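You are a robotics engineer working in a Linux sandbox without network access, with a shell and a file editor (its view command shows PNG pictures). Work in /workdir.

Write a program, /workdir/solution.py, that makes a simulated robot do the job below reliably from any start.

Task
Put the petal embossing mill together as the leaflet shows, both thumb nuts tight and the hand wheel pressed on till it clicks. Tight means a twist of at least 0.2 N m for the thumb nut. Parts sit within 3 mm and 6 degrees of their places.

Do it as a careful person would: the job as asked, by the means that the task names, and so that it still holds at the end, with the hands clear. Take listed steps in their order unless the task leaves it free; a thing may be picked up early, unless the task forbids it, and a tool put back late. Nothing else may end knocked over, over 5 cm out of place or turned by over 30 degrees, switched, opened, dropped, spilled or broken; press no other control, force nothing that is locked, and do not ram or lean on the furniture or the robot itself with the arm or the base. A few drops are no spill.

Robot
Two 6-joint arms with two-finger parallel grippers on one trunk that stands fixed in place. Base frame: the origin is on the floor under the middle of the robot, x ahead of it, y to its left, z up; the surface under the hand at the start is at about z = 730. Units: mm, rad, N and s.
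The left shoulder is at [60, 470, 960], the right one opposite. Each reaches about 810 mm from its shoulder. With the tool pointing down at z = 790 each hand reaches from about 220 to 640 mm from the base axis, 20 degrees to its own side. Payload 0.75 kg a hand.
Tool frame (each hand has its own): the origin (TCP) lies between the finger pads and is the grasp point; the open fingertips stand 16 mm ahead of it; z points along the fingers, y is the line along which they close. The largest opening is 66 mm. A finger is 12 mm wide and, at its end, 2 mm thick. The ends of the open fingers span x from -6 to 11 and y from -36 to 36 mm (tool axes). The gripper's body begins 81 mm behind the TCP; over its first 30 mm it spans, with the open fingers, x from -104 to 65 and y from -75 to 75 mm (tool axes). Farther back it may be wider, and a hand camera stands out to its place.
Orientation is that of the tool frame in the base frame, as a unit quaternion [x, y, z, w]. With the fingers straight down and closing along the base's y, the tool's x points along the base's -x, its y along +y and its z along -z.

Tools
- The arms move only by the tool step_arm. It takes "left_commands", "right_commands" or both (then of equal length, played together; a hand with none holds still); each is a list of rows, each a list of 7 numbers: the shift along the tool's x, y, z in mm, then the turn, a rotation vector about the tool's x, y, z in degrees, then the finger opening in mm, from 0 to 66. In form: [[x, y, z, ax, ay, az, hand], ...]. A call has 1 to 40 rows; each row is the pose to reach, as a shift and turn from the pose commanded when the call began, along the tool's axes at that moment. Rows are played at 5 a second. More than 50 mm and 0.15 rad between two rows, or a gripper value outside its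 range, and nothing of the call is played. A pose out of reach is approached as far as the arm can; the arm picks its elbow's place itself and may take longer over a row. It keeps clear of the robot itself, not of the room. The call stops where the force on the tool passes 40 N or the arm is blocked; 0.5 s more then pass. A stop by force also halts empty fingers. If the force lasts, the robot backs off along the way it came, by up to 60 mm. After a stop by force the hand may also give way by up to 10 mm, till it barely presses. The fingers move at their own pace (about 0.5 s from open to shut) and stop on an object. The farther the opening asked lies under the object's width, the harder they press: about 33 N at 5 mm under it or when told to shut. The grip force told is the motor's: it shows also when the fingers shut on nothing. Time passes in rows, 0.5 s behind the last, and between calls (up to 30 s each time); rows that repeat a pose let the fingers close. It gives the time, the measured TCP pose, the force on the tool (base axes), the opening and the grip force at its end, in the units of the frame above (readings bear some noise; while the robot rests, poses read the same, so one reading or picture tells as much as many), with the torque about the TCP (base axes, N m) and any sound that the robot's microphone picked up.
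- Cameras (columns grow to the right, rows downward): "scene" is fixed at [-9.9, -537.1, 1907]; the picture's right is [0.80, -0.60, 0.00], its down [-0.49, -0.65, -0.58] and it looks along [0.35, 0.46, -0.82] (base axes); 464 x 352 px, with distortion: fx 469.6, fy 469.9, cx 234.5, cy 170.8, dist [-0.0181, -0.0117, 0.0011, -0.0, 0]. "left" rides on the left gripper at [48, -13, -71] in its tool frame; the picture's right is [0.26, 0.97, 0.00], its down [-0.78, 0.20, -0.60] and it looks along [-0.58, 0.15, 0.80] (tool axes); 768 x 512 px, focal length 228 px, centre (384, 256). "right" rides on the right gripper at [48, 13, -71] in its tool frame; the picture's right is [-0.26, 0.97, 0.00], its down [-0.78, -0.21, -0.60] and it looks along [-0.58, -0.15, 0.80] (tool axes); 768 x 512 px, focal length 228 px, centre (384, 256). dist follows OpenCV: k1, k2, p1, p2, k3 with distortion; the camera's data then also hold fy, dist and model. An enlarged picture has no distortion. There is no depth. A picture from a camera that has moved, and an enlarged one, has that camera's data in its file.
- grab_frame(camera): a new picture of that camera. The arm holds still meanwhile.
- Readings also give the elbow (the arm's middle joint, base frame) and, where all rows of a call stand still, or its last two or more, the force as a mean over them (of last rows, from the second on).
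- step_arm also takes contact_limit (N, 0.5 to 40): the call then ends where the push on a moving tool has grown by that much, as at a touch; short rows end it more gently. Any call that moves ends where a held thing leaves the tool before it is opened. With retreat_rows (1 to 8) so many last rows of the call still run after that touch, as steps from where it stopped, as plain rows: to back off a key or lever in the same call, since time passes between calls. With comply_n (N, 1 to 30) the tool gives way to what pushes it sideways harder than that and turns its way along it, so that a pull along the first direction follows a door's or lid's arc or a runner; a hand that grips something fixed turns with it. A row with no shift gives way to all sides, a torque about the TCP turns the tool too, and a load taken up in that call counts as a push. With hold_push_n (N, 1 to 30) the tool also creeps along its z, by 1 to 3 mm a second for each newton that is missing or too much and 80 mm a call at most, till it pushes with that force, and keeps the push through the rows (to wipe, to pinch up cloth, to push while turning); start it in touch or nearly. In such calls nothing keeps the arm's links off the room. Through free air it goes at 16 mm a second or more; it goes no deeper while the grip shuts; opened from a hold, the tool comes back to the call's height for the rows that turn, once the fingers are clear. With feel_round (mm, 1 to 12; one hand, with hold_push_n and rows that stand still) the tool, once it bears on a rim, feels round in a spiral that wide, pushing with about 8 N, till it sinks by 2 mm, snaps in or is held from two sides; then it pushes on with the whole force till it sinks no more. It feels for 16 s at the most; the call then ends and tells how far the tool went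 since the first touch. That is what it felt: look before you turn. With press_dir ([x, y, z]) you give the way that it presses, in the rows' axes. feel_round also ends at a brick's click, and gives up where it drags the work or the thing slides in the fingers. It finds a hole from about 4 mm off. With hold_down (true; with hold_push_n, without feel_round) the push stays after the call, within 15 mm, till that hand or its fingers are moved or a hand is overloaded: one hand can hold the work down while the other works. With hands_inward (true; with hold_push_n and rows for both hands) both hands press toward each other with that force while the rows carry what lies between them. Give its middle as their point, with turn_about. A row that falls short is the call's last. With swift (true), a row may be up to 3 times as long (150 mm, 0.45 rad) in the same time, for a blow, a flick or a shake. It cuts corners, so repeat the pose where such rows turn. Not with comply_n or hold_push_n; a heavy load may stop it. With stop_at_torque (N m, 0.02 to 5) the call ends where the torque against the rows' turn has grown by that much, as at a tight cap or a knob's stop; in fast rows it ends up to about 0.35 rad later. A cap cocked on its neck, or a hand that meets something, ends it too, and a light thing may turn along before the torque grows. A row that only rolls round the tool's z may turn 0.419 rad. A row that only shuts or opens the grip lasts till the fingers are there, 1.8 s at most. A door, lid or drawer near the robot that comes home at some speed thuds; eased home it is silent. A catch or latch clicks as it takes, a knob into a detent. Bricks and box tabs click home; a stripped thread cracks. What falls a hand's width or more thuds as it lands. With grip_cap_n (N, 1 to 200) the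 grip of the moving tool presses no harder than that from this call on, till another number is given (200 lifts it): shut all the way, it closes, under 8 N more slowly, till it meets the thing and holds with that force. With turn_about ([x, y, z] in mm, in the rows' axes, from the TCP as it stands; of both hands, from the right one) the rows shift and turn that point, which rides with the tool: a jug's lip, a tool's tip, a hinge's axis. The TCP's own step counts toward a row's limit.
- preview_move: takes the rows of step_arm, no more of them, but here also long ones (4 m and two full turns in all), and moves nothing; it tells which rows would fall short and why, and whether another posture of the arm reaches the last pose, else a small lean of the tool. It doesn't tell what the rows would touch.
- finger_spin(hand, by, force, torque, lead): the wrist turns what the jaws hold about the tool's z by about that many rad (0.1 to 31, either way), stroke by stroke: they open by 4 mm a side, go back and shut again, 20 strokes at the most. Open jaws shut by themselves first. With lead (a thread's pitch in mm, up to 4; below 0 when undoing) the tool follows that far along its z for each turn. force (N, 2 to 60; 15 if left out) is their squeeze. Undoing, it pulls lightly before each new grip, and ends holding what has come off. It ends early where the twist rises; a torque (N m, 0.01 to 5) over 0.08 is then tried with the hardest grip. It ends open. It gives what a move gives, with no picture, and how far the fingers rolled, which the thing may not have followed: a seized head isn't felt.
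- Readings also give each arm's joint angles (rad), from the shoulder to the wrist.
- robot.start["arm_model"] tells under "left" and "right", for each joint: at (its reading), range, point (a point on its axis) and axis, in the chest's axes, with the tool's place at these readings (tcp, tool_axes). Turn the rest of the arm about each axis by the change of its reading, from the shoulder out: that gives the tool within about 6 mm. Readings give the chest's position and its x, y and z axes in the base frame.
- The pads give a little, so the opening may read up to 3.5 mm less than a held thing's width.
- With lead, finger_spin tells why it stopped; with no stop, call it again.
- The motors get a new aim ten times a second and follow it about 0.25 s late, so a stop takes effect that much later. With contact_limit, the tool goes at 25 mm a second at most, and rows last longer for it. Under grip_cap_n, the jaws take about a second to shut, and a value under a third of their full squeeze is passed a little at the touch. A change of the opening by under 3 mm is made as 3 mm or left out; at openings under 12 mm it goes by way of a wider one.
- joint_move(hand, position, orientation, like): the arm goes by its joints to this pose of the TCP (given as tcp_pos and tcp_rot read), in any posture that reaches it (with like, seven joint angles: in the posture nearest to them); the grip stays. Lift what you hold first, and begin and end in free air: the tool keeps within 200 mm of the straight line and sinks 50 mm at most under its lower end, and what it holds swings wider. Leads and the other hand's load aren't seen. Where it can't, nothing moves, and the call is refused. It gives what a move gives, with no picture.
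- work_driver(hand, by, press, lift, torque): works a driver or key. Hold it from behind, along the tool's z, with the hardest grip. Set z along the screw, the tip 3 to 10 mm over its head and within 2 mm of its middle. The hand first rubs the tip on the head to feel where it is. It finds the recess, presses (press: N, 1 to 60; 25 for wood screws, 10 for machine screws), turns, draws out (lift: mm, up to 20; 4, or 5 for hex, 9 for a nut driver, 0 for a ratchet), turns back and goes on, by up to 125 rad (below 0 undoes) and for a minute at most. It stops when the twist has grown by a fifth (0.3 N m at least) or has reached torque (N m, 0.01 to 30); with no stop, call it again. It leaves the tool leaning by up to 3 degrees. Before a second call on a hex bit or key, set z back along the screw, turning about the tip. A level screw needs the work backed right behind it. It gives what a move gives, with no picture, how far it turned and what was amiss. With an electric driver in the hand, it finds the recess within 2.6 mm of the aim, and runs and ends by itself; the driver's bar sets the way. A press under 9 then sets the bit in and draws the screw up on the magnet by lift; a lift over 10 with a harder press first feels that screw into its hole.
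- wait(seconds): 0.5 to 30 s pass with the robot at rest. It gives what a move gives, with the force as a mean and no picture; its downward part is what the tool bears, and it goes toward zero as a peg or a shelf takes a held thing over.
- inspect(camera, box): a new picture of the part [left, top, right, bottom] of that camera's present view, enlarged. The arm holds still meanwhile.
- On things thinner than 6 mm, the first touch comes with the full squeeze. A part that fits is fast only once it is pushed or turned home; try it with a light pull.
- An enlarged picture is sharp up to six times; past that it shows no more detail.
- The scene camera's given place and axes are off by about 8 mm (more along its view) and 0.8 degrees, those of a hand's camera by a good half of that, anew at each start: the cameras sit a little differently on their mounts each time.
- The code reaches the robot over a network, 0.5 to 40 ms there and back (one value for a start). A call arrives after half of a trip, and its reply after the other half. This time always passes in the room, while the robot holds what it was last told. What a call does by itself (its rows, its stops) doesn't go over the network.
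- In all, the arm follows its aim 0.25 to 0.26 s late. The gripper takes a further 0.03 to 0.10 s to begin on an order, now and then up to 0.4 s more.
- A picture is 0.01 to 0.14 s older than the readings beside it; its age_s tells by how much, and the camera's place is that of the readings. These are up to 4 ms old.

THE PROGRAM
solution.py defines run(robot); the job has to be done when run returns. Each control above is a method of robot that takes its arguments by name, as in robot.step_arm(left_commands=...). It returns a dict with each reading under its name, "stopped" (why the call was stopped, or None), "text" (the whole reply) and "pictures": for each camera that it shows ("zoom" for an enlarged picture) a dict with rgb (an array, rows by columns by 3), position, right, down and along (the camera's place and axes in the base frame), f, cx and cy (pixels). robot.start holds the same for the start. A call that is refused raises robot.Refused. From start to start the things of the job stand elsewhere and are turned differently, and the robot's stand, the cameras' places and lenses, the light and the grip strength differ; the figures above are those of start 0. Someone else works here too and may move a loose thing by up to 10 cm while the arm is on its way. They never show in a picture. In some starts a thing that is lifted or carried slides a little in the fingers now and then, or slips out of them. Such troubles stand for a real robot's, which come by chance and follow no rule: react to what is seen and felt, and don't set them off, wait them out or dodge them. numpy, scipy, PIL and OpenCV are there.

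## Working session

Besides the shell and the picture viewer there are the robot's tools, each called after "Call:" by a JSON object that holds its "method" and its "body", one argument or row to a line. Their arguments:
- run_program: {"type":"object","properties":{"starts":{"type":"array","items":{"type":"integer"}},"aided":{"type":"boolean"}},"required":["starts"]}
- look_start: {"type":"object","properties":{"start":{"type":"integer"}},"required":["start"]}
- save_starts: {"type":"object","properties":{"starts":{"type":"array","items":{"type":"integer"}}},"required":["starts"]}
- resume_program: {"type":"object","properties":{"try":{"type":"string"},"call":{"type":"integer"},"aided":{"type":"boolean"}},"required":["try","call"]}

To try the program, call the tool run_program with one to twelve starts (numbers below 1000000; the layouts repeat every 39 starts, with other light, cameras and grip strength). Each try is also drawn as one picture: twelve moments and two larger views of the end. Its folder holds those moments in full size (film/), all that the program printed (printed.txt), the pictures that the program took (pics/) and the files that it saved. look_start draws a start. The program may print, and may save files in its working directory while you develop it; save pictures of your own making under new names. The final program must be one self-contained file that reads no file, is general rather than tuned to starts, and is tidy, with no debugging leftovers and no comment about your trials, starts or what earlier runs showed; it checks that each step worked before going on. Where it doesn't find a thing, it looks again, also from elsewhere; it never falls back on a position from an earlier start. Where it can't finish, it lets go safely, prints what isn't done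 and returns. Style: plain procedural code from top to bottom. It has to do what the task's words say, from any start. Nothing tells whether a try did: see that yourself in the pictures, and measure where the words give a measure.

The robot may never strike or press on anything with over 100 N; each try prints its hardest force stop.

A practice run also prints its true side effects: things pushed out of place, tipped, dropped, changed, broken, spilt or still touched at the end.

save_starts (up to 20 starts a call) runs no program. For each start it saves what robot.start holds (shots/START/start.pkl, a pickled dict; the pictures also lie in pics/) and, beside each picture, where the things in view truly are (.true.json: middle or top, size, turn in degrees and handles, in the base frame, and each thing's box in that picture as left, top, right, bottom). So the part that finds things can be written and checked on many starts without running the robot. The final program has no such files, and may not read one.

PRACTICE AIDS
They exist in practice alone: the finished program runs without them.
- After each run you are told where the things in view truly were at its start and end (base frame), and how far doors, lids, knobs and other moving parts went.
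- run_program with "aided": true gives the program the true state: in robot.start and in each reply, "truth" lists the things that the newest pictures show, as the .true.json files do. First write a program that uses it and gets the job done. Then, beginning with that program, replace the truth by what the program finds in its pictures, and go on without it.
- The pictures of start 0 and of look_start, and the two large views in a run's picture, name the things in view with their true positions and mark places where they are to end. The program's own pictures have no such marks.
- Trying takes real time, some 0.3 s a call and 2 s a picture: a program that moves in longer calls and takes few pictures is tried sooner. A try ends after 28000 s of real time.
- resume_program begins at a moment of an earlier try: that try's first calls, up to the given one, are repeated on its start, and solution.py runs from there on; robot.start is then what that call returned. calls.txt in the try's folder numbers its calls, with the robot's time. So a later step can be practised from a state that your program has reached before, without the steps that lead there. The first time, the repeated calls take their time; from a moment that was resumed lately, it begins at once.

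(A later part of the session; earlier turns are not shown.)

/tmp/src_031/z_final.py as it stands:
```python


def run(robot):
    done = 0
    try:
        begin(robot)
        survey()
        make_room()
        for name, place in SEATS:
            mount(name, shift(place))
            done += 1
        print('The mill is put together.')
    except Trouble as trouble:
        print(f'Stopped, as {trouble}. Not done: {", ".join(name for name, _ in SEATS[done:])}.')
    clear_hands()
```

```bash
cd /workdir; cat src/e_world.py
```

```text
# ---------------------------------------------------------------- looking

BLOB_AREAS = {'rubber roller': (600, 3300), 'hand wheel': (700, 3300), 'brass roller': (700, 3300), 'bridge plate': (2500, 11000),
              'feed table': (700, 5000), 'thumb nut': (90, 800), 'pressure block': (100, 1200), 'bearing block': (170, 1800)}


def place_view(V):
    V.camera = camera_pose(V.hand, V.q, offsets_of(V.hand))
    V.eye, V.tool = V.camera[:3, 3], tool_pose(V.hand, V.q)
    V.own = [(V.gripper, V.tool), (STAND, np.eye(4))]
    return V


def hand_view(h, picture):
    arm = W.arms[h]
    V = view(picture, np.eye(4))
    as_read = pose(np.array([picture[k] for k in ('right', 'down', 'along')]).T, picture['position'])
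    V.hand, V.tint, V.gripper = h, arm.tint, gripper(arm.opening, 1)
    V.q = backward(h, as_read @ inv(CAMERA_MOUNT[h]))
    keep(V) #D
    return place_view(V)


def look(h, centre=None, radius=0.0):
    """A picture by the hand's camera: the whole of it, or enlarged round a place."""
    arm = W.arms[h]
    if centre is not None:
        x = carry(inv(camera_pose(h, arm.q, offsets_of(h))), [centre])[0]
        depth = max(x[2], 20)
        half = np.array([1.5, 1]) * np.clip(arm.focal * radius * np.linalg.norm(x) / depth ** 2, 43, 256)
        middle = np.clip(arm.focal * x[:2] / depth + [384, 256], half, [768, 512] - half)
        if half[1] < 220:
            corners = np.r_[middle - half, middle + half].round().astype(int).tolist()
            return hand_view(h, W.robot.inspect(camera=h, box=corners)['pictures']['zoom'])
    picture = W.robot.grab_frame(camera=h)['pictures'][h]
    arm.tint = board_tint(picture['rgb'], arm.tint)
    return hand_view(h, picture)


def middle_of(model, T):
    return carry(T, [model.centre])[0]


def look_at(h, thing):
    T = tool_pose(h) @ W.arms[h].grip if thing is W.arms[h].held else thing.T
    return look(h, middle_of(thing.kind.model, T), 1.3 * thing.kind.model.radius + 10)


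def find_mount(h, picture):
    """Where the camera truly sits on the hand, from the edges of the fingers in its picture."""
    V, fingers = view(picture, CAMERA_MOUNT[h]), finger_shape(W.arms[h].opening)
    fingers.length = fingers.length * np.where(fingers.at[:, 2] > -36, 1, 1e-4)
    poses = [shift((CAMERA_MOUNT[h][:3, 3] - [4, 0, 0]) * s) for s in (-0.12, -0.06, 0, 0.06, 0.12)]
    fits = [refine([V], fingers, T, belief(np.eye(4), 5, 0.2), []) for T in sweep(V, fingers, poses, 12, [], 5)]
    best = max(fits, key=lambda f: f.score)
    log('mount', h, best.score, gap(np.eye(4), inv(best.T))[:3]) #D
    return inv(best.T) @ CAMERA_MOUNT[h] if best.score > 0.5 else None


def calibrate(V, fit):
    """Kalman update of the arm's offsets and the frame's place from a sighting of the frame."""
    centre = shift(W.frame.centre)
    sighted = inv(V.camera) @ fit.T @ centre
    noise = 4 * np.linalg.inv(fit.weight) + np.diag(np.repeat([0.5, 0.15 * DEG], 3) ** 2)
    steps = np.tile(np.repeat([1e-4, 1e-4, 0.02, 1e-4], 3), 2).tolist() + [0.02, 0.02, 0.02, 1e-4]

    def miss(state):
        return gap(frame_pose(state) @ centre, camera_pose(V.hand, V.q, offsets_of(V.hand, state)) @ sighted)

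    for drift in (0.15, 3, 60):
        spread, state = W.spread + np.diag(np.r_[np.zeros(24), drift, drift, 0, drift / 150] ** 2), W.state
        for _ in range(3):
            now = miss(state)
            J = np.array([(miss(state + d) - now) / d.sum() for d in np.diag(steps)]).T
            surprise, S = now + J @ (W.state - state), J @ spread @ J.T + noise
            gain = spread @ J.T @ np.linalg.inv(S)
            state = W.state - gain @ surprise
        oddness = surprise @ np.linalg.solve(S, surprise)
        log('  frame', V.hand, fit.score, surprise[:3], surprise[3:] / DEG, oddness, level=1) #D
        if oddness < 30:
            W.state, W.spread = state, spread - gain @ J @ spread
            return True
    return False


def doubt_frame():
    """Allow for the frame having slid a little under a push."""
    W.spread = W.spread + np.diag(np.r_[np.zeros(24), 2, 2, 0, DEG] ** 2)


def covers(V, skip=None):
    """Everything that may hide something from a view."""
    arm = W.arms[V.hand]
    held = [(arm.held.kind.model, V.tool @ arm.grip)] if arm.held and arm.held is not skip else []
    return V.own + held + loose_shapes(skip)


def sight_frame(views, guesses=(), reach=25):
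    """Find the frame in views from one posture and learn from it. Gives its pose as these views show it."""
    V, F = views[0], frame_pose()
    others = covers(V) + seated_shapes()
    fits = [] if len(guesses) else [refine(views, W.frame, F, belief(F, 5, 1.5), others)]
    if not fits or fits[0].score < 0.5:
        guesses = guesses if len(guesses) else F @ spin(np.outer([-8, -4, 0, 4, 8], DEG * Z))
        fits += [refine(views, W.frame, T, belief(T, 20, 5), others, (12, 8, 5, 3, 2, 1.2))
                 for T in sweep(V, W.frame, guesses, reach, others, 5)]
    fit = max(fits, key=lambda f: f.score, default=None)
    if fit: show(V, W.frame, fit.T, others, f'frame {fit.score:.2f}') #D
    if fit is None or fit.score < 0.42:
        return None
    teal, _, in_view = coverage(V, W.frame, fit.T, ['teal'], others)
    sighted = inv(V.camera) @ fit.T
    if teal < 0.55 or in_view < 0.1 or not calibrate(V, fit):
        return None
    for U in views:
        place_view(U)
    return refine(views, W.frame, V.camera @ sighted, belief(frame_pose(), 0.35, 0.1), covers(V) + seated_shapes(), (2, 1.2)).T


def blobs(V, mask, z, areas):
    """Middles and outlines of the patches of a mask whose size, were they at height z, is within areas."""
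    mask = cv2.morphologyEx(mask.astype(np.uint8), cv2.MORPH_OPEN, np.ones((3, 3)))
    n, labels, stats, centres = cv2.connectedComponentsWithStats(cv2.morphologyEx(mask, cv2.MORPH_CLOSE, np.ones((3, 3))))
    found = []
    for i in range(1, n):
        place = on_plane(V, centres[i], z)[0]
        x = project(V, place[None])[1][0]
        area = stats[i, 4] * x[2] ** 3 / V.f ** 2 / np.linalg.norm(x)
        if areas[0] < area < areas[1] and np.linalg.norm(x) < 650 and place[0] > 140:
            found.append((area, place, np.argwhere(labels == i)[:, ::-1]))
    return [f[1:] for f in sorted(found, key=lambda f: -f[0])]


def find_frame(V):
    """Search a whole picture for the frame."""
    others = covers(V) + seated_shapes()
    for place, _ in blobs(V, colours(V)['teal'], TABLE_Z + 45, (4000, 45000))[:2]:
        guesses = shift(np.r_[place[:2], W.state[26]]) @ turns_about(Z, 60) @ shift([10, 0, 0])
        fits = [refine([V], W.frame, T, belief(T, 20, 5), others, (12, 8, 5, 3, 2, 1.2))
                for T in sweep(V, W.frame, guesses, 45, others, 6)]
        fit = max(fits, key=lambda f: f.score, default=None)
        if fit and fit.score > 0.58 and coverage(V, W.frame, fit.T, ['teal'], others)[2] > 0.55:
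            W.state[[24, 25, 27]] = fit.T[0, 3], fit.T[1, 3], np.arctan2(fit.T[1, 0], fit.T[0, 0])
            W.spread[[24, 25, 27], [24, 25, 27]] += [100 ** 2, 100 ** 2, 1]
            if calibrate(V, fit):
                W.frame_known = True
                place_view(V)
                return True
    return False


def strain(q):
    """How awkward postures are."""
    limits = np.maximum(np.maximum(JOINT_LOW + 0.22 - q, q - JOINT_HIGH + 0.22), 0) / 0.22
    stretch = np.maximum(1.1 - q[..., 2], 0) / 0.38
    cost = 0.5 * (limits ** 2).sum(-1) + stretch ** 2 + 0.1 * np.abs(q[..., 3]) + 0.05 * np.abs(q[..., 5])
    return np.where(in_reach(q), cost, np.inf)


def on_mill(place):
    x = carry(inv(frame_pose()), [place])[0]
    return ((x > W.frame.low - 2) & (x < W.frame.high + 2))[:2].all()


def viewpoint(h, target, away, tried=()):
    """A posture that shows a place from above and clear of the fingers, unlike the postures tried."""
    arm = W.arms[h]
    grid = np.meshgrid(np.arange(12) * 30 * DEG, np.array([8, 22, 36, 50]) * DEG, np.arange(12) * 30 * DEG, [1, 1.3])
    yaw, tilt, roll, far = [g.ravel() for g in grid]
    R = pointing(yaw, tilt, roll)
    eyes = target - away * far[:, None] * R[..., 2]
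    q = joints_for(h, pose(R @ align(unit([0, -0.4, 1]), Z), eyes) @ inv(arm.mount))
    cost = strain(q) + 1.2 * tilt + 2 * (far - 1) + 0.15 * np.abs(q - arm.q).sum(1)
    for other_hand, other in tried:
        eye = camera_pose(other_hand, other, offsets_of(other_hand))[:3, 3]
        cost += 1.5 * np.exp(-((unit(eyes - target) - unit(eye - target)) ** 2).sum(1) / 0.2)
        cost += (other_hand == h) * 0.8 * np.exp(-(q - other)[:, 5] ** 2)
    screens = [(STAND, np.eye(4))] + ([] if on_mill(target) else mill_shapes()[:1])
    shapes = obstacles() + W.leaflet + W.unseen
    for i in np.argsort(cost)[:min(150, np.isfinite(cost).sum())]:
        screened = any(hidden(m, T, eyes[i], target[None], 8)[0] for m, T in screens)
        if not screened and free_room(h, q[i:i + 1], WIDE_OPEN, shapes)[0] > 24:
            return q[i]
    return None


def go_and_see(target, away, tried, hands=None):
    """Bring a camera over a place, by the nearer arm if it can. Gives the hand."""
    for h in hands or sorted(SIDE, key=lambda h: np.linalg.norm(shoulder(h) - target)):
        q = viewpoint(h, target, away, tried)
        if q is not None:
            W.arms[h].fingers = W.arms[h].fingers if W.arms[h].held else WIDE_OPEN
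            travel(h, q)
            tried.append((h, q))
            return h
    raise Trouble('a place is out of sight')


def see_again(thing):
    """Go and look at a loose part. Gives whether it is there."""
    try:
        return find_again(thing, [look_at(go_and_see(middle_of(thing.kind.model, thing.T), 250, []), thing)])
    except Trouble:
        return False


def floor_under(place):
    if on_mill(place):
        return W.board[2, 3] + BASE_TOP
    x = carry(inv(W.board), [place])[0]
    return W.board[2, 3] - BOARD_THICKNESS * (abs(x[0]) > BOARD.high[0] or abs(x[1]) > BOARD.high[1])


def likely_rest(kind, T):
    """What is to be believed of a part that seems to lie at T: if it is nearly level, it lies level."""
    ups = (kind.rests[:, None] @ kind.same)[..., 2, :3].reshape(-1, 3) @ T[:3, :3].T
    up, centre = ups[np.argmax(ups[:, 2])], middle_of(kind.model, T)
    if up[2] < np.cos(8.5 * DEG):
        return belief(T, 5, 5)
    tilt, axis = rotvec(align(up, Z)), T[:3, :3] @ kind.axis
    level = nudge(T, np.r_[0, 0, 0, tilt - axis * (tilt @ axis)], centre)
    height = carry(level, kind.model.corners)[:, 2].min() - floor_under(centre)
    if abs(height) > 3.5:
        return belief(level, [10, 10, 4], [2, 2, 20])
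    return belief(shift(-height * Z) @ level, [10, 10, 1.5], [1, 1, 20])


def fit_part(views, kind, T, prior, others, widths=(9, 6, 4, 2.5, 1.5, 1.2)):
    """Refine a part's pose. A round part is kept from turning about its own axis."""
    axis = np.r_[0, 0, 0, T[:3, :3] @ kind.axis]
    fit = refine(views, kind.model, T, Record(T=prior.T, weight=prior.weight + 1e7 * np.outer(axis, axis)), others, widths)
    fit.score /= kind.crisp
    return fit


def best_match(V, kind, poses, reach, others, sd=(6, 8), keep=4):
    """The best fit of a part that starts from any of the poses, judged by its edges and its colour."""
    best = Record(quality=0.0, score=0.0, in_view=0.0, T=poses[0])
    for T in sweep(V, kind.model, poses, reach, others, keep):
        fit = fit_part([V], kind, T, belief(T, *sd), others, (9, 6, 4, 2.5, 1.5))
        inside, rim, in_view = coverage(V, kind.model, fit.T, kind.colours, others)
        fit.quality = fit.score * min(1, inside / 0.7) * (1 - max(0, rim - 0.25)) * min(1, in_view / 0.45)
        fit.in_view = in_view
        best = max(best, fit, key=lambda f: f.quality)
    return best


def settle(views, kind, T, others):
    """The exact pose of a loose part that lies at about T. A single view may also show it to lie end over end from that."""
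    poses = [T] + [T @ twin for twin in kind.twins if len(views) == 1]
    fits = [fit_part(views, kind, U, likely_rest(kind, U), others, (4, 2.5, 1.5, 1.2)) for U in poses]
    log('   settle', [round(f.evidence) for f in fits], [round(f.score, 2) for f in fits]) #D
    return max(fits, key=lambda f: f.evidence + 12 * (f is fits[0])).T


def identify(V, kind, place, lenient):
    """The pose of a part of this kind near a place, however it lies, or None."""
    model, others = kind.model, covers(V) + mill_shapes()
    foot = shift(np.r_[place[:2], floor_under(place) + kind.lifted / 2])
    lying = (foot @ turns_about(Z, int(16 + 0.55 * model.radius))[:, None] @ kind.rests).reshape(-1, 4, 4)
    best = best_match(V, kind, lying, 7 + 0.2 * model.radius, others, keep=6)
    if best.quality < 0.68 and model.radius < 50:
        leaning = [nudge(T, np.r_[0, 0, 3, 23 * DEG * a], middle_of(model, T)) for T in lying for a in (X, Y, -X, -Y)]
        best = max(best, best_match(V, kind, leaning, 9, others, keep=6), key=lambda f: f.quality)
    show(V, model, best.T, others, f'{kind.name[:7]} {best.score:.2f} {best.quality:.2f}') #D
    if best.quality < (0.45 if lenient else 0.58) or best.in_view < (0.5 if lenient else 0.9) or best.evidence < 40:
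        return None
    return settle([V], kind, best.T, others)


def find_again(thing, views):
    """Find a part near where it is thought to lie, in views of which the first is the newest."""
    kind, V = thing.kind, views[0]
    others, centre = covers(V, thing) + mill_shapes(), middle_of(kind.model, thing.T)
    poses = [nudge(thing.T, np.r_[0, 0, 0, a * DEG * Z], centre) for a in (0, -5, 5)]
    best = best_match(V, kind, poses, 12, others, keep=3)
    show(V, kind.model, best.T, others, f'again {best.score:.2f} {best.quality:.2f}') #D
    still = np.linalg.norm(middle_of(kind.model, best.T) - centre) < 4
    if best.quality < 0.45 and best.score < (0.65 if still else 0.9):
        return False
    thing.T = settle(views if still else views[:1], kind, best.T, others)
    return True


def note_holder(kind, T):
    """A part that lies above the board has its holder under it."""
    low, centre = carry(T, kind.model.corners)[:, 2].min(), middle_of(kind.model, T)
    if kind.lifted and low > W.board[2, 3] + 3 and not any(np.linalg.norm(U[:2, 3] - centre[:2]) < 30 for _, U in W.holders):
        top = centre[2] - 3 * (kind.name == 'bridge plate') - W.board[2, 3]
        half = [13, 0.62 * (kind.model.high - kind.model.centre)[1] + 5]
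        yaw = np.arctan2(-T[0, 1], T[1, 1])
        holder = solid([box(-half[0], half[0], -half[1], half[1], 0, top)])
        W.holders.append((holder, pose(turn(yaw * Z), np.r_[centre[:2], W.board[2, 3]])))


def note_wood(V, unexplained):
    """Take wooden things on the board for obstacles."""
    top = W.board[2, 3]
    on_board = silhouette(V, [(solid([box(-155, 155, -395, 395, -1, 0)]), W.board)])
    for place, pixels in blobs(V, colours(V)['wood'] & unexplained & on_board, top + 12, (200, 2500)):
        steep = unit(V.eye - place)[2] > 0.75
        if steep and not any(np.linalg.norm(U[:2, 3] - place[:2]) < 60 for _, U in W.holders):
            low, high = [cv2.convexHull((on_plane(V, pixels, z) - place)[:, :2].astype(np.float32)) for z in (top, top + 20)]
            area, outline = cv2.intersectConvexConvex(low, high)
            if area > 60:
                W.holders.append((solid([prism(outline[:, 0], 2, 0, 24)]), shift(np.r_[place[:2], top])))
                log('holder at', place, area) #D


def missing(name):
    return sum(n == name for n, _ in SEATS) - sum(t.kind.name == name for t in W.things)


def forget(thing, T):
    """Strike a part from the list, to be looked for first where it was last thought to be."""
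    W.things = [t for t in W.things if t is not thing]
    W.lost_at = middle_of(thing.kind.model, T) * [1, 1, 0] + W.board[2, 3] * Z


def scan(V, lenient=False):
    """Bring the list of loose parts up to date with a whole picture just taken. Only if lenient do half hidden ones count,
    and those that lie on the frame.
    """
    for thing in loose_things():
        pixel, x = project(V, middle_of(thing.kind.model, thing.T)[None])
        if 30 < x[0, 2] < 450 and (pixel > 25).all() and (pixel < V.size - 25).all():
            inside, _, in_view = coverage(V, thing.kind.model, thing.T, thing.kind.colours, covers(V, thing) + mill_shapes())
            if in_view > 0.7 and inside < 0.2 and not find_again(thing, [look_at(V.hand, thing)]):
                log('gone', thing.kind.name, inside) #D
                forget(thing, thing.T)
    close_ups, by_hand = [], silhouette(V, V.own[:1], 5)
    for name, areas in BLOB_AREAS.items():
        kind = W.kinds[name]
        unexplained = ~silhouette(V, covers(V) + (seated_shapes() if lenient else mill_shapes()), 2)
        for place, pixels in blobs(V, colours(V)[kind.colours[0]] & unexplained, W.board[2, 3] + 15, areas):
            x = carry(inv(W.board), [place])[0]
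            whole = (pixels > 1).all() and (pixels < V.size - 2).all() and not by_hand[pixels[:, 1], pixels[:, 0]].any()
            within = -215 < x[0] < 215 + 60 * lenient and abs(x[1]) < 560 and np.linalg.norm(place - V.eye) < 480
            if missing(name) <= 0 or not whole or not within:
                continue
            size = 1.35 * kind.model.radius + 10
            near = [U for U, p, r in close_ups if np.linalg.norm(p - place) < 10 and size <= r < 1.7 * size]
            U = near[0] if near else look(V.hand, place, size)
            close_ups.append((U, place, size))
            T = identify(U, kind, place, lenient)
            if T is not None and all(np.linalg.norm(middle_of(*s) - middle_of(kind.model, T)) > 14 for s in loose_shapes()):
                W.things.append(Record(kind=kind, T=T, seat=None, made_way_for=None))
                note_holder(kind, T)
                log('found', name, middle_of(kind.model, T), 'up', T[2, :3], 'yaw', np.arctan2(T[1, 0], T[0, 0]) / DEG) #D
    note_wood(V, ~silhouette(V, covers(V) + mill_shapes(), 3))


BOARD = shape([box(-170, 170, -410, 410, -BOARD_THICKNESS, 0)], step=6)
WALL = solid([box(-600, 900, 560, 900, -90, 900)])


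def find_board(views):
    """Fit the board to the purple in the views; behind it the leaflet stands."""
    points = []
    for V in map(place_view, views):
        for _, pixels in blobs(V, colours(V)['board'], W.state[26], (15000, np.inf)):
            points.append(on_plane(V, pixels[::5], W.state[26])[:, :2])
    if not points:
        raise Trouble('the board is not to be seen')
    centre, size, angle = cv2.minAreaRect(np.vstack(points).astype(np.float32))
    yaw = ((angle + 90 * (size[0] > size[1]) + 90) % 180 - 90) * DEG
    T = pose(turn(yaw * Z), np.r_[centre, W.state[26]])
    W.board = refine(views, BOARD, T, belief(T, [30, 30, 0.1], [0.01, 0.01, 3]), [], (16, 10, 6, 3, 2)).T
    W.fixed = [(STAND, np.eye(4)), (BOARD, W.board), (solid([box(-600, 900, -1200, 1200, -90, -BOARD_THICKNESS)]), W.board),
               (WALL, W.board)]
    W.leaflet = [(solid([prism([[205, -9], [400, 270], [500, 270], [500, -9]], 1, -330, 330)]), W.board)]
    W.unseen = [(solid([box(-220, 260, -520, 520, 0, 40)]), W.board)]
    log('board', W.board[:3, 3], rotvec(W.board) / DEG, size) #D


def search(names, places=None):
    """Look over the board, from ever new sides, until no part of these kinds is missing."""
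    tried = []
    grid = [(0, 270), (0, -270), (110, 0), (-130, 0), (130, 330), (130, -330), (-140, 330), (-140, -330), (130, 150), (130, -150)]
    targets = list(places or []) + list(carry(W.board, np.c_[grid, np.zeros(len(grid))]))
    for k, target in enumerate(targets + targets):
        if all(missing(n) <= 0 for n in names):
            return True
        try:
            scan(look(go_and_see(target, 290, tried)), k >= len(targets))
        except Trouble as trouble:
            log('search:', trouble) #D
            continue
    return all(missing(n) <= 0 for n in names)


def survey():
    """Find the frame, calibrate both arms on it, then find the board and the parts."""
    tried, wide = [], []
    found = any(find_frame(hand_view(h, W.robot.start['pictures'][h])) for h in SIDE)
    for x, y in [(460, 110), (460, -110), (460, 330), (460, -330), (380, 0), (560, 0)]:
        found = found or find_frame(look(go_and_see(np.array([x, y, TABLE_Z]), 380, tried)))
    if not found:
        raise Trouble('the frame is not to be seen')
    for h in ('right', 'left'):
        tried, sightings = [], 0
        while sightings < 3:
            if len(tried) > 7:
                raise Trouble(f'the {h} arm cannot be calibrated on the frame')
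            centre = middle_of(W.frame, frame_pose())
            wide.append(look(go_and_see(centre, 270, tried, [h])))
            sightings += sight_frame([look(h, centre, 130), wide[-1]], reach=40) is not None or find_frame(place_view(wide[-1]))
    find_board(wide)
    scan(wide[-1])
    search(W.kinds)


def begin(robot):
    W.robot, W.frame, W.kinds, W.frame_known = robot, frame_shape(), part_kinds(), False
    W.things, W.holders, W.leaflet, W.unseen, W.lost_at, W.heard, W.relays = [], [], [], [], None, '', 0
    W.fixed = [(STAND, np.eye(4)), (solid([box(100, 1300, -1200, 1200, 600, TABLE_Z + 150)]), np.eye(4)),
               (WALL, shift([400, 30, TABLE_Z]))]
    W.state = np.r_[np.zeros(24), 0, 0, TABLE_Z + BOARD_THICKNESS, 0]
    W.spread = np.diag(np.r_[np.tile(np.repeat([2.5 * DEG, 2.5 * DEG, 1.5, 0.4 * DEG], 3), 2), 1, 1, 1.5, 0.01] ** 2)
    W.arms = {h: Record(other=other, held=None, dropped=None, grip=None, width=0.0, fingers=WIDE_OPEN, way=np.zeros(6),
                        trim=np.zeros((2, 6)), too_deep=0.0) for h, other in (('left', 'right'), ('right', 'left'))}
    take_in(robot.start)
    for h, arm in W.arms.items():
        picture = robot.start['pictures'][h]
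        arm.focal, arm.tint = picture['f'], board_tint(picture['rgb'], np.array([0.12, 0.22, 4.8]))
        mount = find_mount(h, picture)
        arm.mount = CAMERA_MOUNT[h] if mount is None else mount
    for h in SIDE:
        anchor(h)
```

```bash
cd /workdir; cat src/d_motion.py; cat src/z_final.py
```

```text
# ---------------------------------------------------------------- what the robot knows

W = Record()
TABLE_Z, BOARD_THICKNESS, WIDE_OPEN = 730.0, 9.0, 66.0
STAND = solid([box(-300, 182, -640, 640, 780, 836)] + [lathe([(85, 836), (70, 1000)], 8, 60, 470 * s) for s in (1, -1)])


def camera_pose(h, q, offsets):
    return forward(h, q + offsets[:6]) @ pose(turn(offsets[9:]), offsets[6:9]) @ W.arms[h].mount


def offsets_of(h, state=None):
    """The calibration of an arm: six joint offsets, then the shift and turn of its hand."""
    return (W.state if state is None else state)[:12] if h == 'left' else (W.state if state is None else state)[12:24]


def frame_pose(state=None):
    state = W.state if state is None else state
    return pose(turn(state[27] * Z), state[24:27])


def tool_pose(h, q=None):
    offsets = offsets_of(h)
    return forward(h, (W.arms[h].q if q is None else q) + offsets[:6]) @ pose(turn(offsets[9:]), offsets[6:9])


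def joints_for(h, T):
    offsets = offsets_of(h)
    return backward(h, T @ inv(pose(turn(offsets[9:]), offsets[6:9]))) - offsets[:6]


def in_reach(q):
    return ((q > JOINT_LOW) & (q < JOINT_HIGH)).all(-1)


def seated_shapes():
    return [(t.kind.model, frame_pose() @ t.seat) for t in W.things if t.seat is not None]


def loose_things():
    return [t for t in W.things if t.seat is None and not any(t is arm.held for arm in W.arms.values())]


def loose_shapes(skip=None):
    return [(t.kind.model, t.T) for t in loose_things() if t is not skip]


def mill_shapes():
    return [(W.frame, frame_pose())] + seated_shapes() if W.frame_known else []


def obstacles(skip=None):
    return W.fixed + W.holders + mill_shapes() + loose_shapes(skip)


def clearance(points, spare, shapes, far=25.0):
    """For each row of points, the least room to the shapes, up to far."""
    room = np.full(len(points), far)
    spare = np.broadcast_to(spare, points.shape[1])
    row_low, row_high = points.min(1), points.max(1)
    for model, T in shapes:
        corners = carry(T, box(*np.c_[model.low, model.high].ravel()))
        low, high = corners.min(0) - far, corners.max(0) + far
        rows = np.flatnonzero(((row_high > low) & (row_low < high)).all(1))
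        r, c = np.nonzero(((points[rows] > low) & (points[rows] < high)).all(2))
        for k in range(0, len(r), 20000):
            i, j = rows[r[k:k + 20000]], c[k:k + 20000]
            np.minimum.at(room, i, distance(model, carry(inv(T), points[i, j])) - spare[j])
    return room


def hand_room(h, q, opening, shapes):
    """The room that hand and forearm have in the postures q. The thin studs are tested against the hand's body."""
    points, spare = hand_skin(opening)
    _, elbow, wrist, _ = links(h, q + offsets_of(h)[:6])
    T = tool_pose(h, q)
    forearm = wrist[:, None] + np.linspace(0, 0.5, 5)[:, None] * (elbow - wrist)[:, None] - 38 * Z
    room = clearance(np.concatenate([carry(T, points), forearm], 1), np.r_[spare, np.full(5, 15)], shapes)
    if any(model is W.frame for model, _ in shapes):
        studs = carry(inv(T) @ frame_pose(), np.array([[s * STUD_X, s * CHEEK_Y, STUD_TOP - 3] for s in (1, -1)]))
        room = np.minimum(room, distance(gripper(opening, 4), studs.reshape(-1, 3)).reshape(-1, 2).min(1) - 6)
    return room


def free_room(h, q, opening, shapes):
    """The room that the hand has together with what it holds."""
    arm = W.arms[h]
    room = hand_room(h, q, opening, shapes)
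    if arm.held:
        room = np.minimum(room, clearance(carry(tool_pose(h, q) @ arm.grip, arm.held.kind.model.skin), 0, shapes))
    return room


# ---------------------------------------------------------------- moving

DROOP = np.array([0, -0.17, -0.04, -1.0, -0.8, 0]) * DEG
FRICTION = np.array([0.11, 0.6, 0.31, 0.15, 0.07, 0.13]) * DEG
FRICTION_BY_LOAD = np.array([0, 0.066, 0, 0, 0, 0]) * DEG
RUN_UP = np.array([0.2, 0.7, 0.5, 0.3, 0.5, 0.3]) * DEG
SOFTNESS = np.array([0.38, 0.15, 0.12, 1.0, 0.57, 4.0]) * DEG


def take_in(reply):
    """Note the readings of a reply. The coarse joint angles are sharpened by the tool's position."""
    for h, arm in W.arms.items():
        q = np.delete(reply[h + '_joint angles'], 2)
        J = lever_arms(h, q)
        arm.q = q + J.T @ np.linalg.solve(J @ J.T + 350 ** 2 * np.eye(3), reply[h + '_tcp_pos'] - forward(h, q)[:3, 3])
        arm.opening, arm.force = reply[h + '_opening'], np.array(reply[h + '_ft_force'])
        arm.torque = np.array(reply[h + '_wrist_torque']) #D
    W.heard += str(reply.get('heard') or '')
    W.reply = reply; hear(reply) #D
    return reply


def lead(h, q, way):
    """How far the aim must lie from q for the soft joints to stop there when they come from the given sides."""
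    arm = W.arms[h]
    torques = weight_torques(h, q, arm.held.kind.mass if arm.held else 0.0)
    return DROOP * torques + way * (FRICTION + FRICTION_BY_LOAD * np.abs(torques)) + np.where(way > 0, *arm.trim)


def command(h, aim):
    """Send the joints to an aim. This is the more exact way to move, and it leaves the aim known."""
    T = forward(h, aim)
    try:
        reply = W.robot.joint_move(hand=h, position=T[:3, 3].tolist(), like=np.insert(aim, 2, 0).tolist(),
                                   orientation=Rotation.from_matrix(T[:3, :3]).as_quat().tolist())
    except W.robot.Refused as refusal:
        raise Trouble(f'the {h} arm cannot move so: {refusal}')
    W.arms[h].aim = aim
    return take_in(reply)


def anchor(h):
    """Let the arm rest where it stands."""
    arm = W.arms[h]
    arm.goal, arm.aim = arm.q, arm.q + (lead(h, arm.q, np.ones(6)) + lead(h, arm.q, -np.ones(6))) / 2
    command(h, arm.aim)


def has_slipped(arm):
    """A thin pinch reads the same with and without its part, so there only a stop tells."""
    return arm.held is not None and (arm.opening < arm.width - 6 or (arm.width < 6 and arm.dropped is arm.held))


def check_stop(h, reply):
    """Any stop is a trouble, but for one at a torque that was asked for. So is a part that has left the fingers."""
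    arm = W.arms[h]
    if reply['stopped']:
        log('stopped', reply['stopped'], arm.force, arm.torque, arm.q) #D
        anchor(h)
        if 'left the tool' in reply['stopped']:
            arm.dropped = arm.held
        if 'torque grew' not in reply['stopped']:
            raise Trouble(f'the {h} arm was stopped: {reply["stopped"]}')
    if has_slipped(arm):
        raise Trouble(f'the {arm.held.kind.name} has slipped')


def step(h, q, way, learn=0.0):
    """A short move to the posture q, each joint going the given way. The allowance learns this share of the miss."""
    arm = W.arms[h]
    arm.goal, arm.way = q, way
    check_stop(h, command(h, q + lead(h, q, way)))
    note_drive(h, learn) #D
    J = lever_arms(h, q) * FRICTION ** 0.5
    miss = 0.25 * (q - arm.q) + 0.75 * FRICTION ** 0.5 * (np.linalg.pinv(J) @ lever_arms(h, q) @ (q - arm.q))
    lesson = learn * np.clip(miss, -0.6 * DEG, 0.6 * DEG) * np.array([way > 0, way < 0])
    arm.trim = np.clip(arm.trim + lesson, -0.9 * DEG, 0.9 * DEG)


def drive(h, path, **options):
    """Take the arm through the postures of path, one a row, making up for droop and friction."""
    arm = W.arms[h]
    aims, goals, moved = [arm.aim], [arm.q], np.zeros(6, bool)
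    for q in path:
        going = np.abs(q - goals[-1]) > 0.02 * DEG
        arm.way, goal, moved = np.where(going, np.sign(q - goals[-1]), arm.way), np.where(going, q, goals[-1]), moved | going
        aim = np.where(moved, goal + lead(h, goal, arm.way), arm.aim)
        row = gap(forward(h, aims[-1]), forward(h, aim))
        n = int(max(np.linalg.norm(row[:3]) / 46, np.linalg.norm(row[3:]) / 0.14)) + 1
        aims += list(np.linspace(aims[-1], aim, n + 1)[1:])
        goals += list(np.linspace(goals[-1], goal, n + 1)[1:])
    for k in range(1, len(aims), 40):
        steps = inv(forward(h, arm.aim)) @ forward(h, np.array(aims[k:k + 40]))
        rows = np.c_[steps[:, :3, 3], rotvec(steps) / DEG, np.full(len(steps), arm.fingers)]
        try:
            reply = take_in(W.robot.step_arm(**{h + '_commands': rows.tolist()}, **options))
        except W.robot.Refused as refusal:
            raise Trouble(f'the {h} arm cannot move so: {refusal}')
        arm.aim, arm.goal = aims[k:k + 40][-1], goals[k:k + 40][-1]
        check_stop(h, reply)
        if reply['stopped']:
            break
        if np.linalg.norm(gap(tool_pose(h), tool_pose(h, arm.goal))[:3]) > 10: log('SHORT', gap(tool_pose(h), tool_pose(h, arm.goal))[:3], len(aims), reply['text'][:300].replace('\n', ' | ')) #D
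        if np.linalg.norm(gap(tool_pose(h), tool_pose(h, arm.goal))[:3]) > 30:
            anchor(h)
            raise Trouble(f'the {h} arm has fallen short')
    return reply


def path_length(h, q):
    T = forward(h, q)
    turns = np.linalg.norm(rotvec(inv(T[:-1]) @ T[1:]), axis=1)
    shifts = np.linalg.norm(np.diff(T[:, :3, 3], axis=0), axis=1)
    steps = np.max([shifts, 270 * turns, 200 * np.abs(np.diff(q, axis=0)).max(1)], 0)
    return np.r_[0, np.cumsum(steps)]


def follow(h, q, speed, **options):
    """Go along a finely spaced path at up to speed mm a row, starting and ending gently."""
    s, marks = path_length(h, q), [0.0]
    while marks[-1] < s[-1]:
        marks.append(marks[-1] + min(speed, 1.2 + 1.5 * marks[-1], 8 + 0.8 * (s[-1] - marks[-1])))
    marks = s[-1] * (1 - np.array(marks[-2::-1] or [0]) / (marks[-1] + 1e-9))
    return drive(h, np.array([np.interp(marks, s, joint) for joint in q.T]).T, **options)


def line(h, A, B, n=15):
    """Postures along a straight line between two tool poses."""
    q = joints_for(h, between(A, B, np.linspace(0, 1, n)))
    if not ((q > LIMIT_LOW) & (q < LIMIT_HIGH))[1:].all() or np.abs(np.diff(q, axis=0)).max() > 0.5:
        raise Trouble(f'the {h} arm cannot reach there')
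    return q


def glide(h, T, speed=12, **options):
    return follow(h, line(h, tool_pose(h), T), speed, **options)


def arrive(h, T, way, within):
    """Bring the tool to within so many mm of the line through T along way, with every joint ready to go on along it."""
    if np.linalg.norm(gap(tool_pose(h), T)[:3]) > 16:
        glide(h, shift(-6 * way) @ T)
    q, beyond = line(h, T, shift(8 * way) @ T, 2)
    sides = np.where(beyond >= q, 1, -1)
    for attempt in range(6):
        run_up = q - sides * RUN_UP
        back = np.where(np.abs(run_up - W.arms[h].q) > 0.1 * DEG, np.sign(run_up - W.arms[h].q), -sides)
        step(h, run_up, back, 0.6 * (attempt > 0))
        step(h, q, sides, 0.6 if attempt > 1 else 0.9)
        miss = gap(tool_pose(h), T)
        log('   arrive', miss[:3], miss[3:] / DEG) #D
        if np.linalg.norm(np.cross(miss[:3], way)) < within * (1 + attempt / 7) and abs(miss[:3] @ way) < 1 + within:
            break


def advance(h, offset):
    """Go on from the last goal by a short offset, steering back to the line. Gives how far the tool then lags behind."""
    arm, along = W.arms[h], unit(offset)
    start = tool_pose(h, arm.goal)
    end, aside = shift(offset) @ start, np.cross(along, np.cross(gap(tool_pose(h), start)[:3], along))
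    before, q = line(h, shift(-along) @ end, end, 2)
    way = np.where(np.abs(q - before) > 0.02 * DEG, np.sign(q - before), arm.way)
    steered = joints_for(h, shift(0.7 * np.clip(aside, -1.2, 1.2)) @ end)
    aim = arm.aim + steered - arm.goal + lead(h, q, way) - lead(h, arm.goal, arm.way)
    arm.goal, arm.way = q, way
    check_stop(h, command(h, aim))
    note_drive(h, 0) #D
    log('   advance', offset, 'miss', gap(tool_pose(h), end)[:3], gap(tool_pose(h), end)[3:] / DEG, 'force', arm.force) #D
    return gap(tool_pose(h), end)[:3] @ along


def bear(h, T, force, motion):
    """Let the tool, held up at T, bear on with a force, every joint ready to go on along motion."""
    arm = W.arms[h]
    arm.goal, beyond = line(h, T, shift(motion) @ T, 2)
    arm.way = np.where(beyond >= arm.goal, 1, -1)
    check_stop(h, command(h, arm.goal + lead(h, arm.goal, arm.way) + SOFTNESS * (force @ lever_arms(h, arm.goal)) / 1000))


def set_fingers(h, opening, **options):
    W.arms[h].fingers = float(np.clip(opening, 0, WIDE_OPEN))
    return drive(h, [W.arms[h].q] * 2, **options)


def route(h, goal):
    """A path to the posture goal that keeps clear of everything known, lifted no higher than need be."""
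    start, opening = W.arms[h].q, max(W.arms[h].opening, W.arms[h].fingers)

    def lifted(q, rise):
        raised = np.clip(joints_for(h, shift(rise) @ tool_pose(h, q)), JOINT_LOW, JOINT_HIGH)
        return raised if np.abs(raised - q).max() < 1.2 else q - [0, rise[2] / 500, 0, 0, 0, 0]

    rises, back = [height * Z for height in (0, 35, 80, 140, 220)], -80 * tool_pose(h)[:3, 2]
    ways = [[start, lifted(start, a), lifted((start + goal) / 2, m * Z), lifted(goal, b), goal]
            for a in rises + [back] for b in rises for m in {(a[2] + b[2]) / 2, max(a[2], b[2]) + 70}]
    paths = [np.vstack([np.linspace(p, q, int(np.abs(q - p).max() / 0.03) + 1, endpoint=False)
                        for p, q in zip(w, w[1:])] + [goal]) for w in ways]
    groups, best = (obstacles() + W.leaflet, W.unseen), (-np.inf, None)
    for path, s in sorted(((p, path_length(h, p)) for p in paths), key=lambda c: c[1][-1]):
        room = np.array([free_room(h, path, opening, shapes) for shapes in groups])
        need = np.minimum(18, np.minimum(room[:, :1] + 0.15 * s, room[:, -1:] + 0.15 * (s[-1] - s)) - 1.5)
        margin = (room - need).min()
        if margin > best[0] and (room - need.min(0)).min() > -5:
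            best = margin, path
        if margin > 0:
            break
    if best[1] is None:
        raise Trouble(f'the {h} arm has no free way')
    if best[0] < 0: log('   tight route', best[0]) #D
    return best[1]


def home(h):
    return joints_for(h, pose(pointing(0.0, 0.2), [340, 445 * SIDE[h], 1010]))


def travel(h, goal, alone=True):
    """Take the arm to a posture. The other arm gets out of the way first, unless it has work there."""
    other = W.arms[h].other
    if alone and np.abs(W.arms[other].q - home(other)).max() > 0.2:
        follow(other, route(other, home(other)), 40)
    if np.abs(goal - W.arms[h].q).max() > 0.003:
        follow(h, route(h, goal), 30 if W.arms[h].held else 40)


def run(robot):
    done = 0
    begin(robot)
    try:
        survey()
        make_room()
        for name, place in SEATS:
            mount(name, shift(place))
            done += 1
        print('The mill is put together.')
    except Trouble as trouble:
        print(f'Stopped, as {trouble}. Not done: {", ".join(name for name, _ in SEATS[done:])}.')
    finally:
        clear_hands()
```

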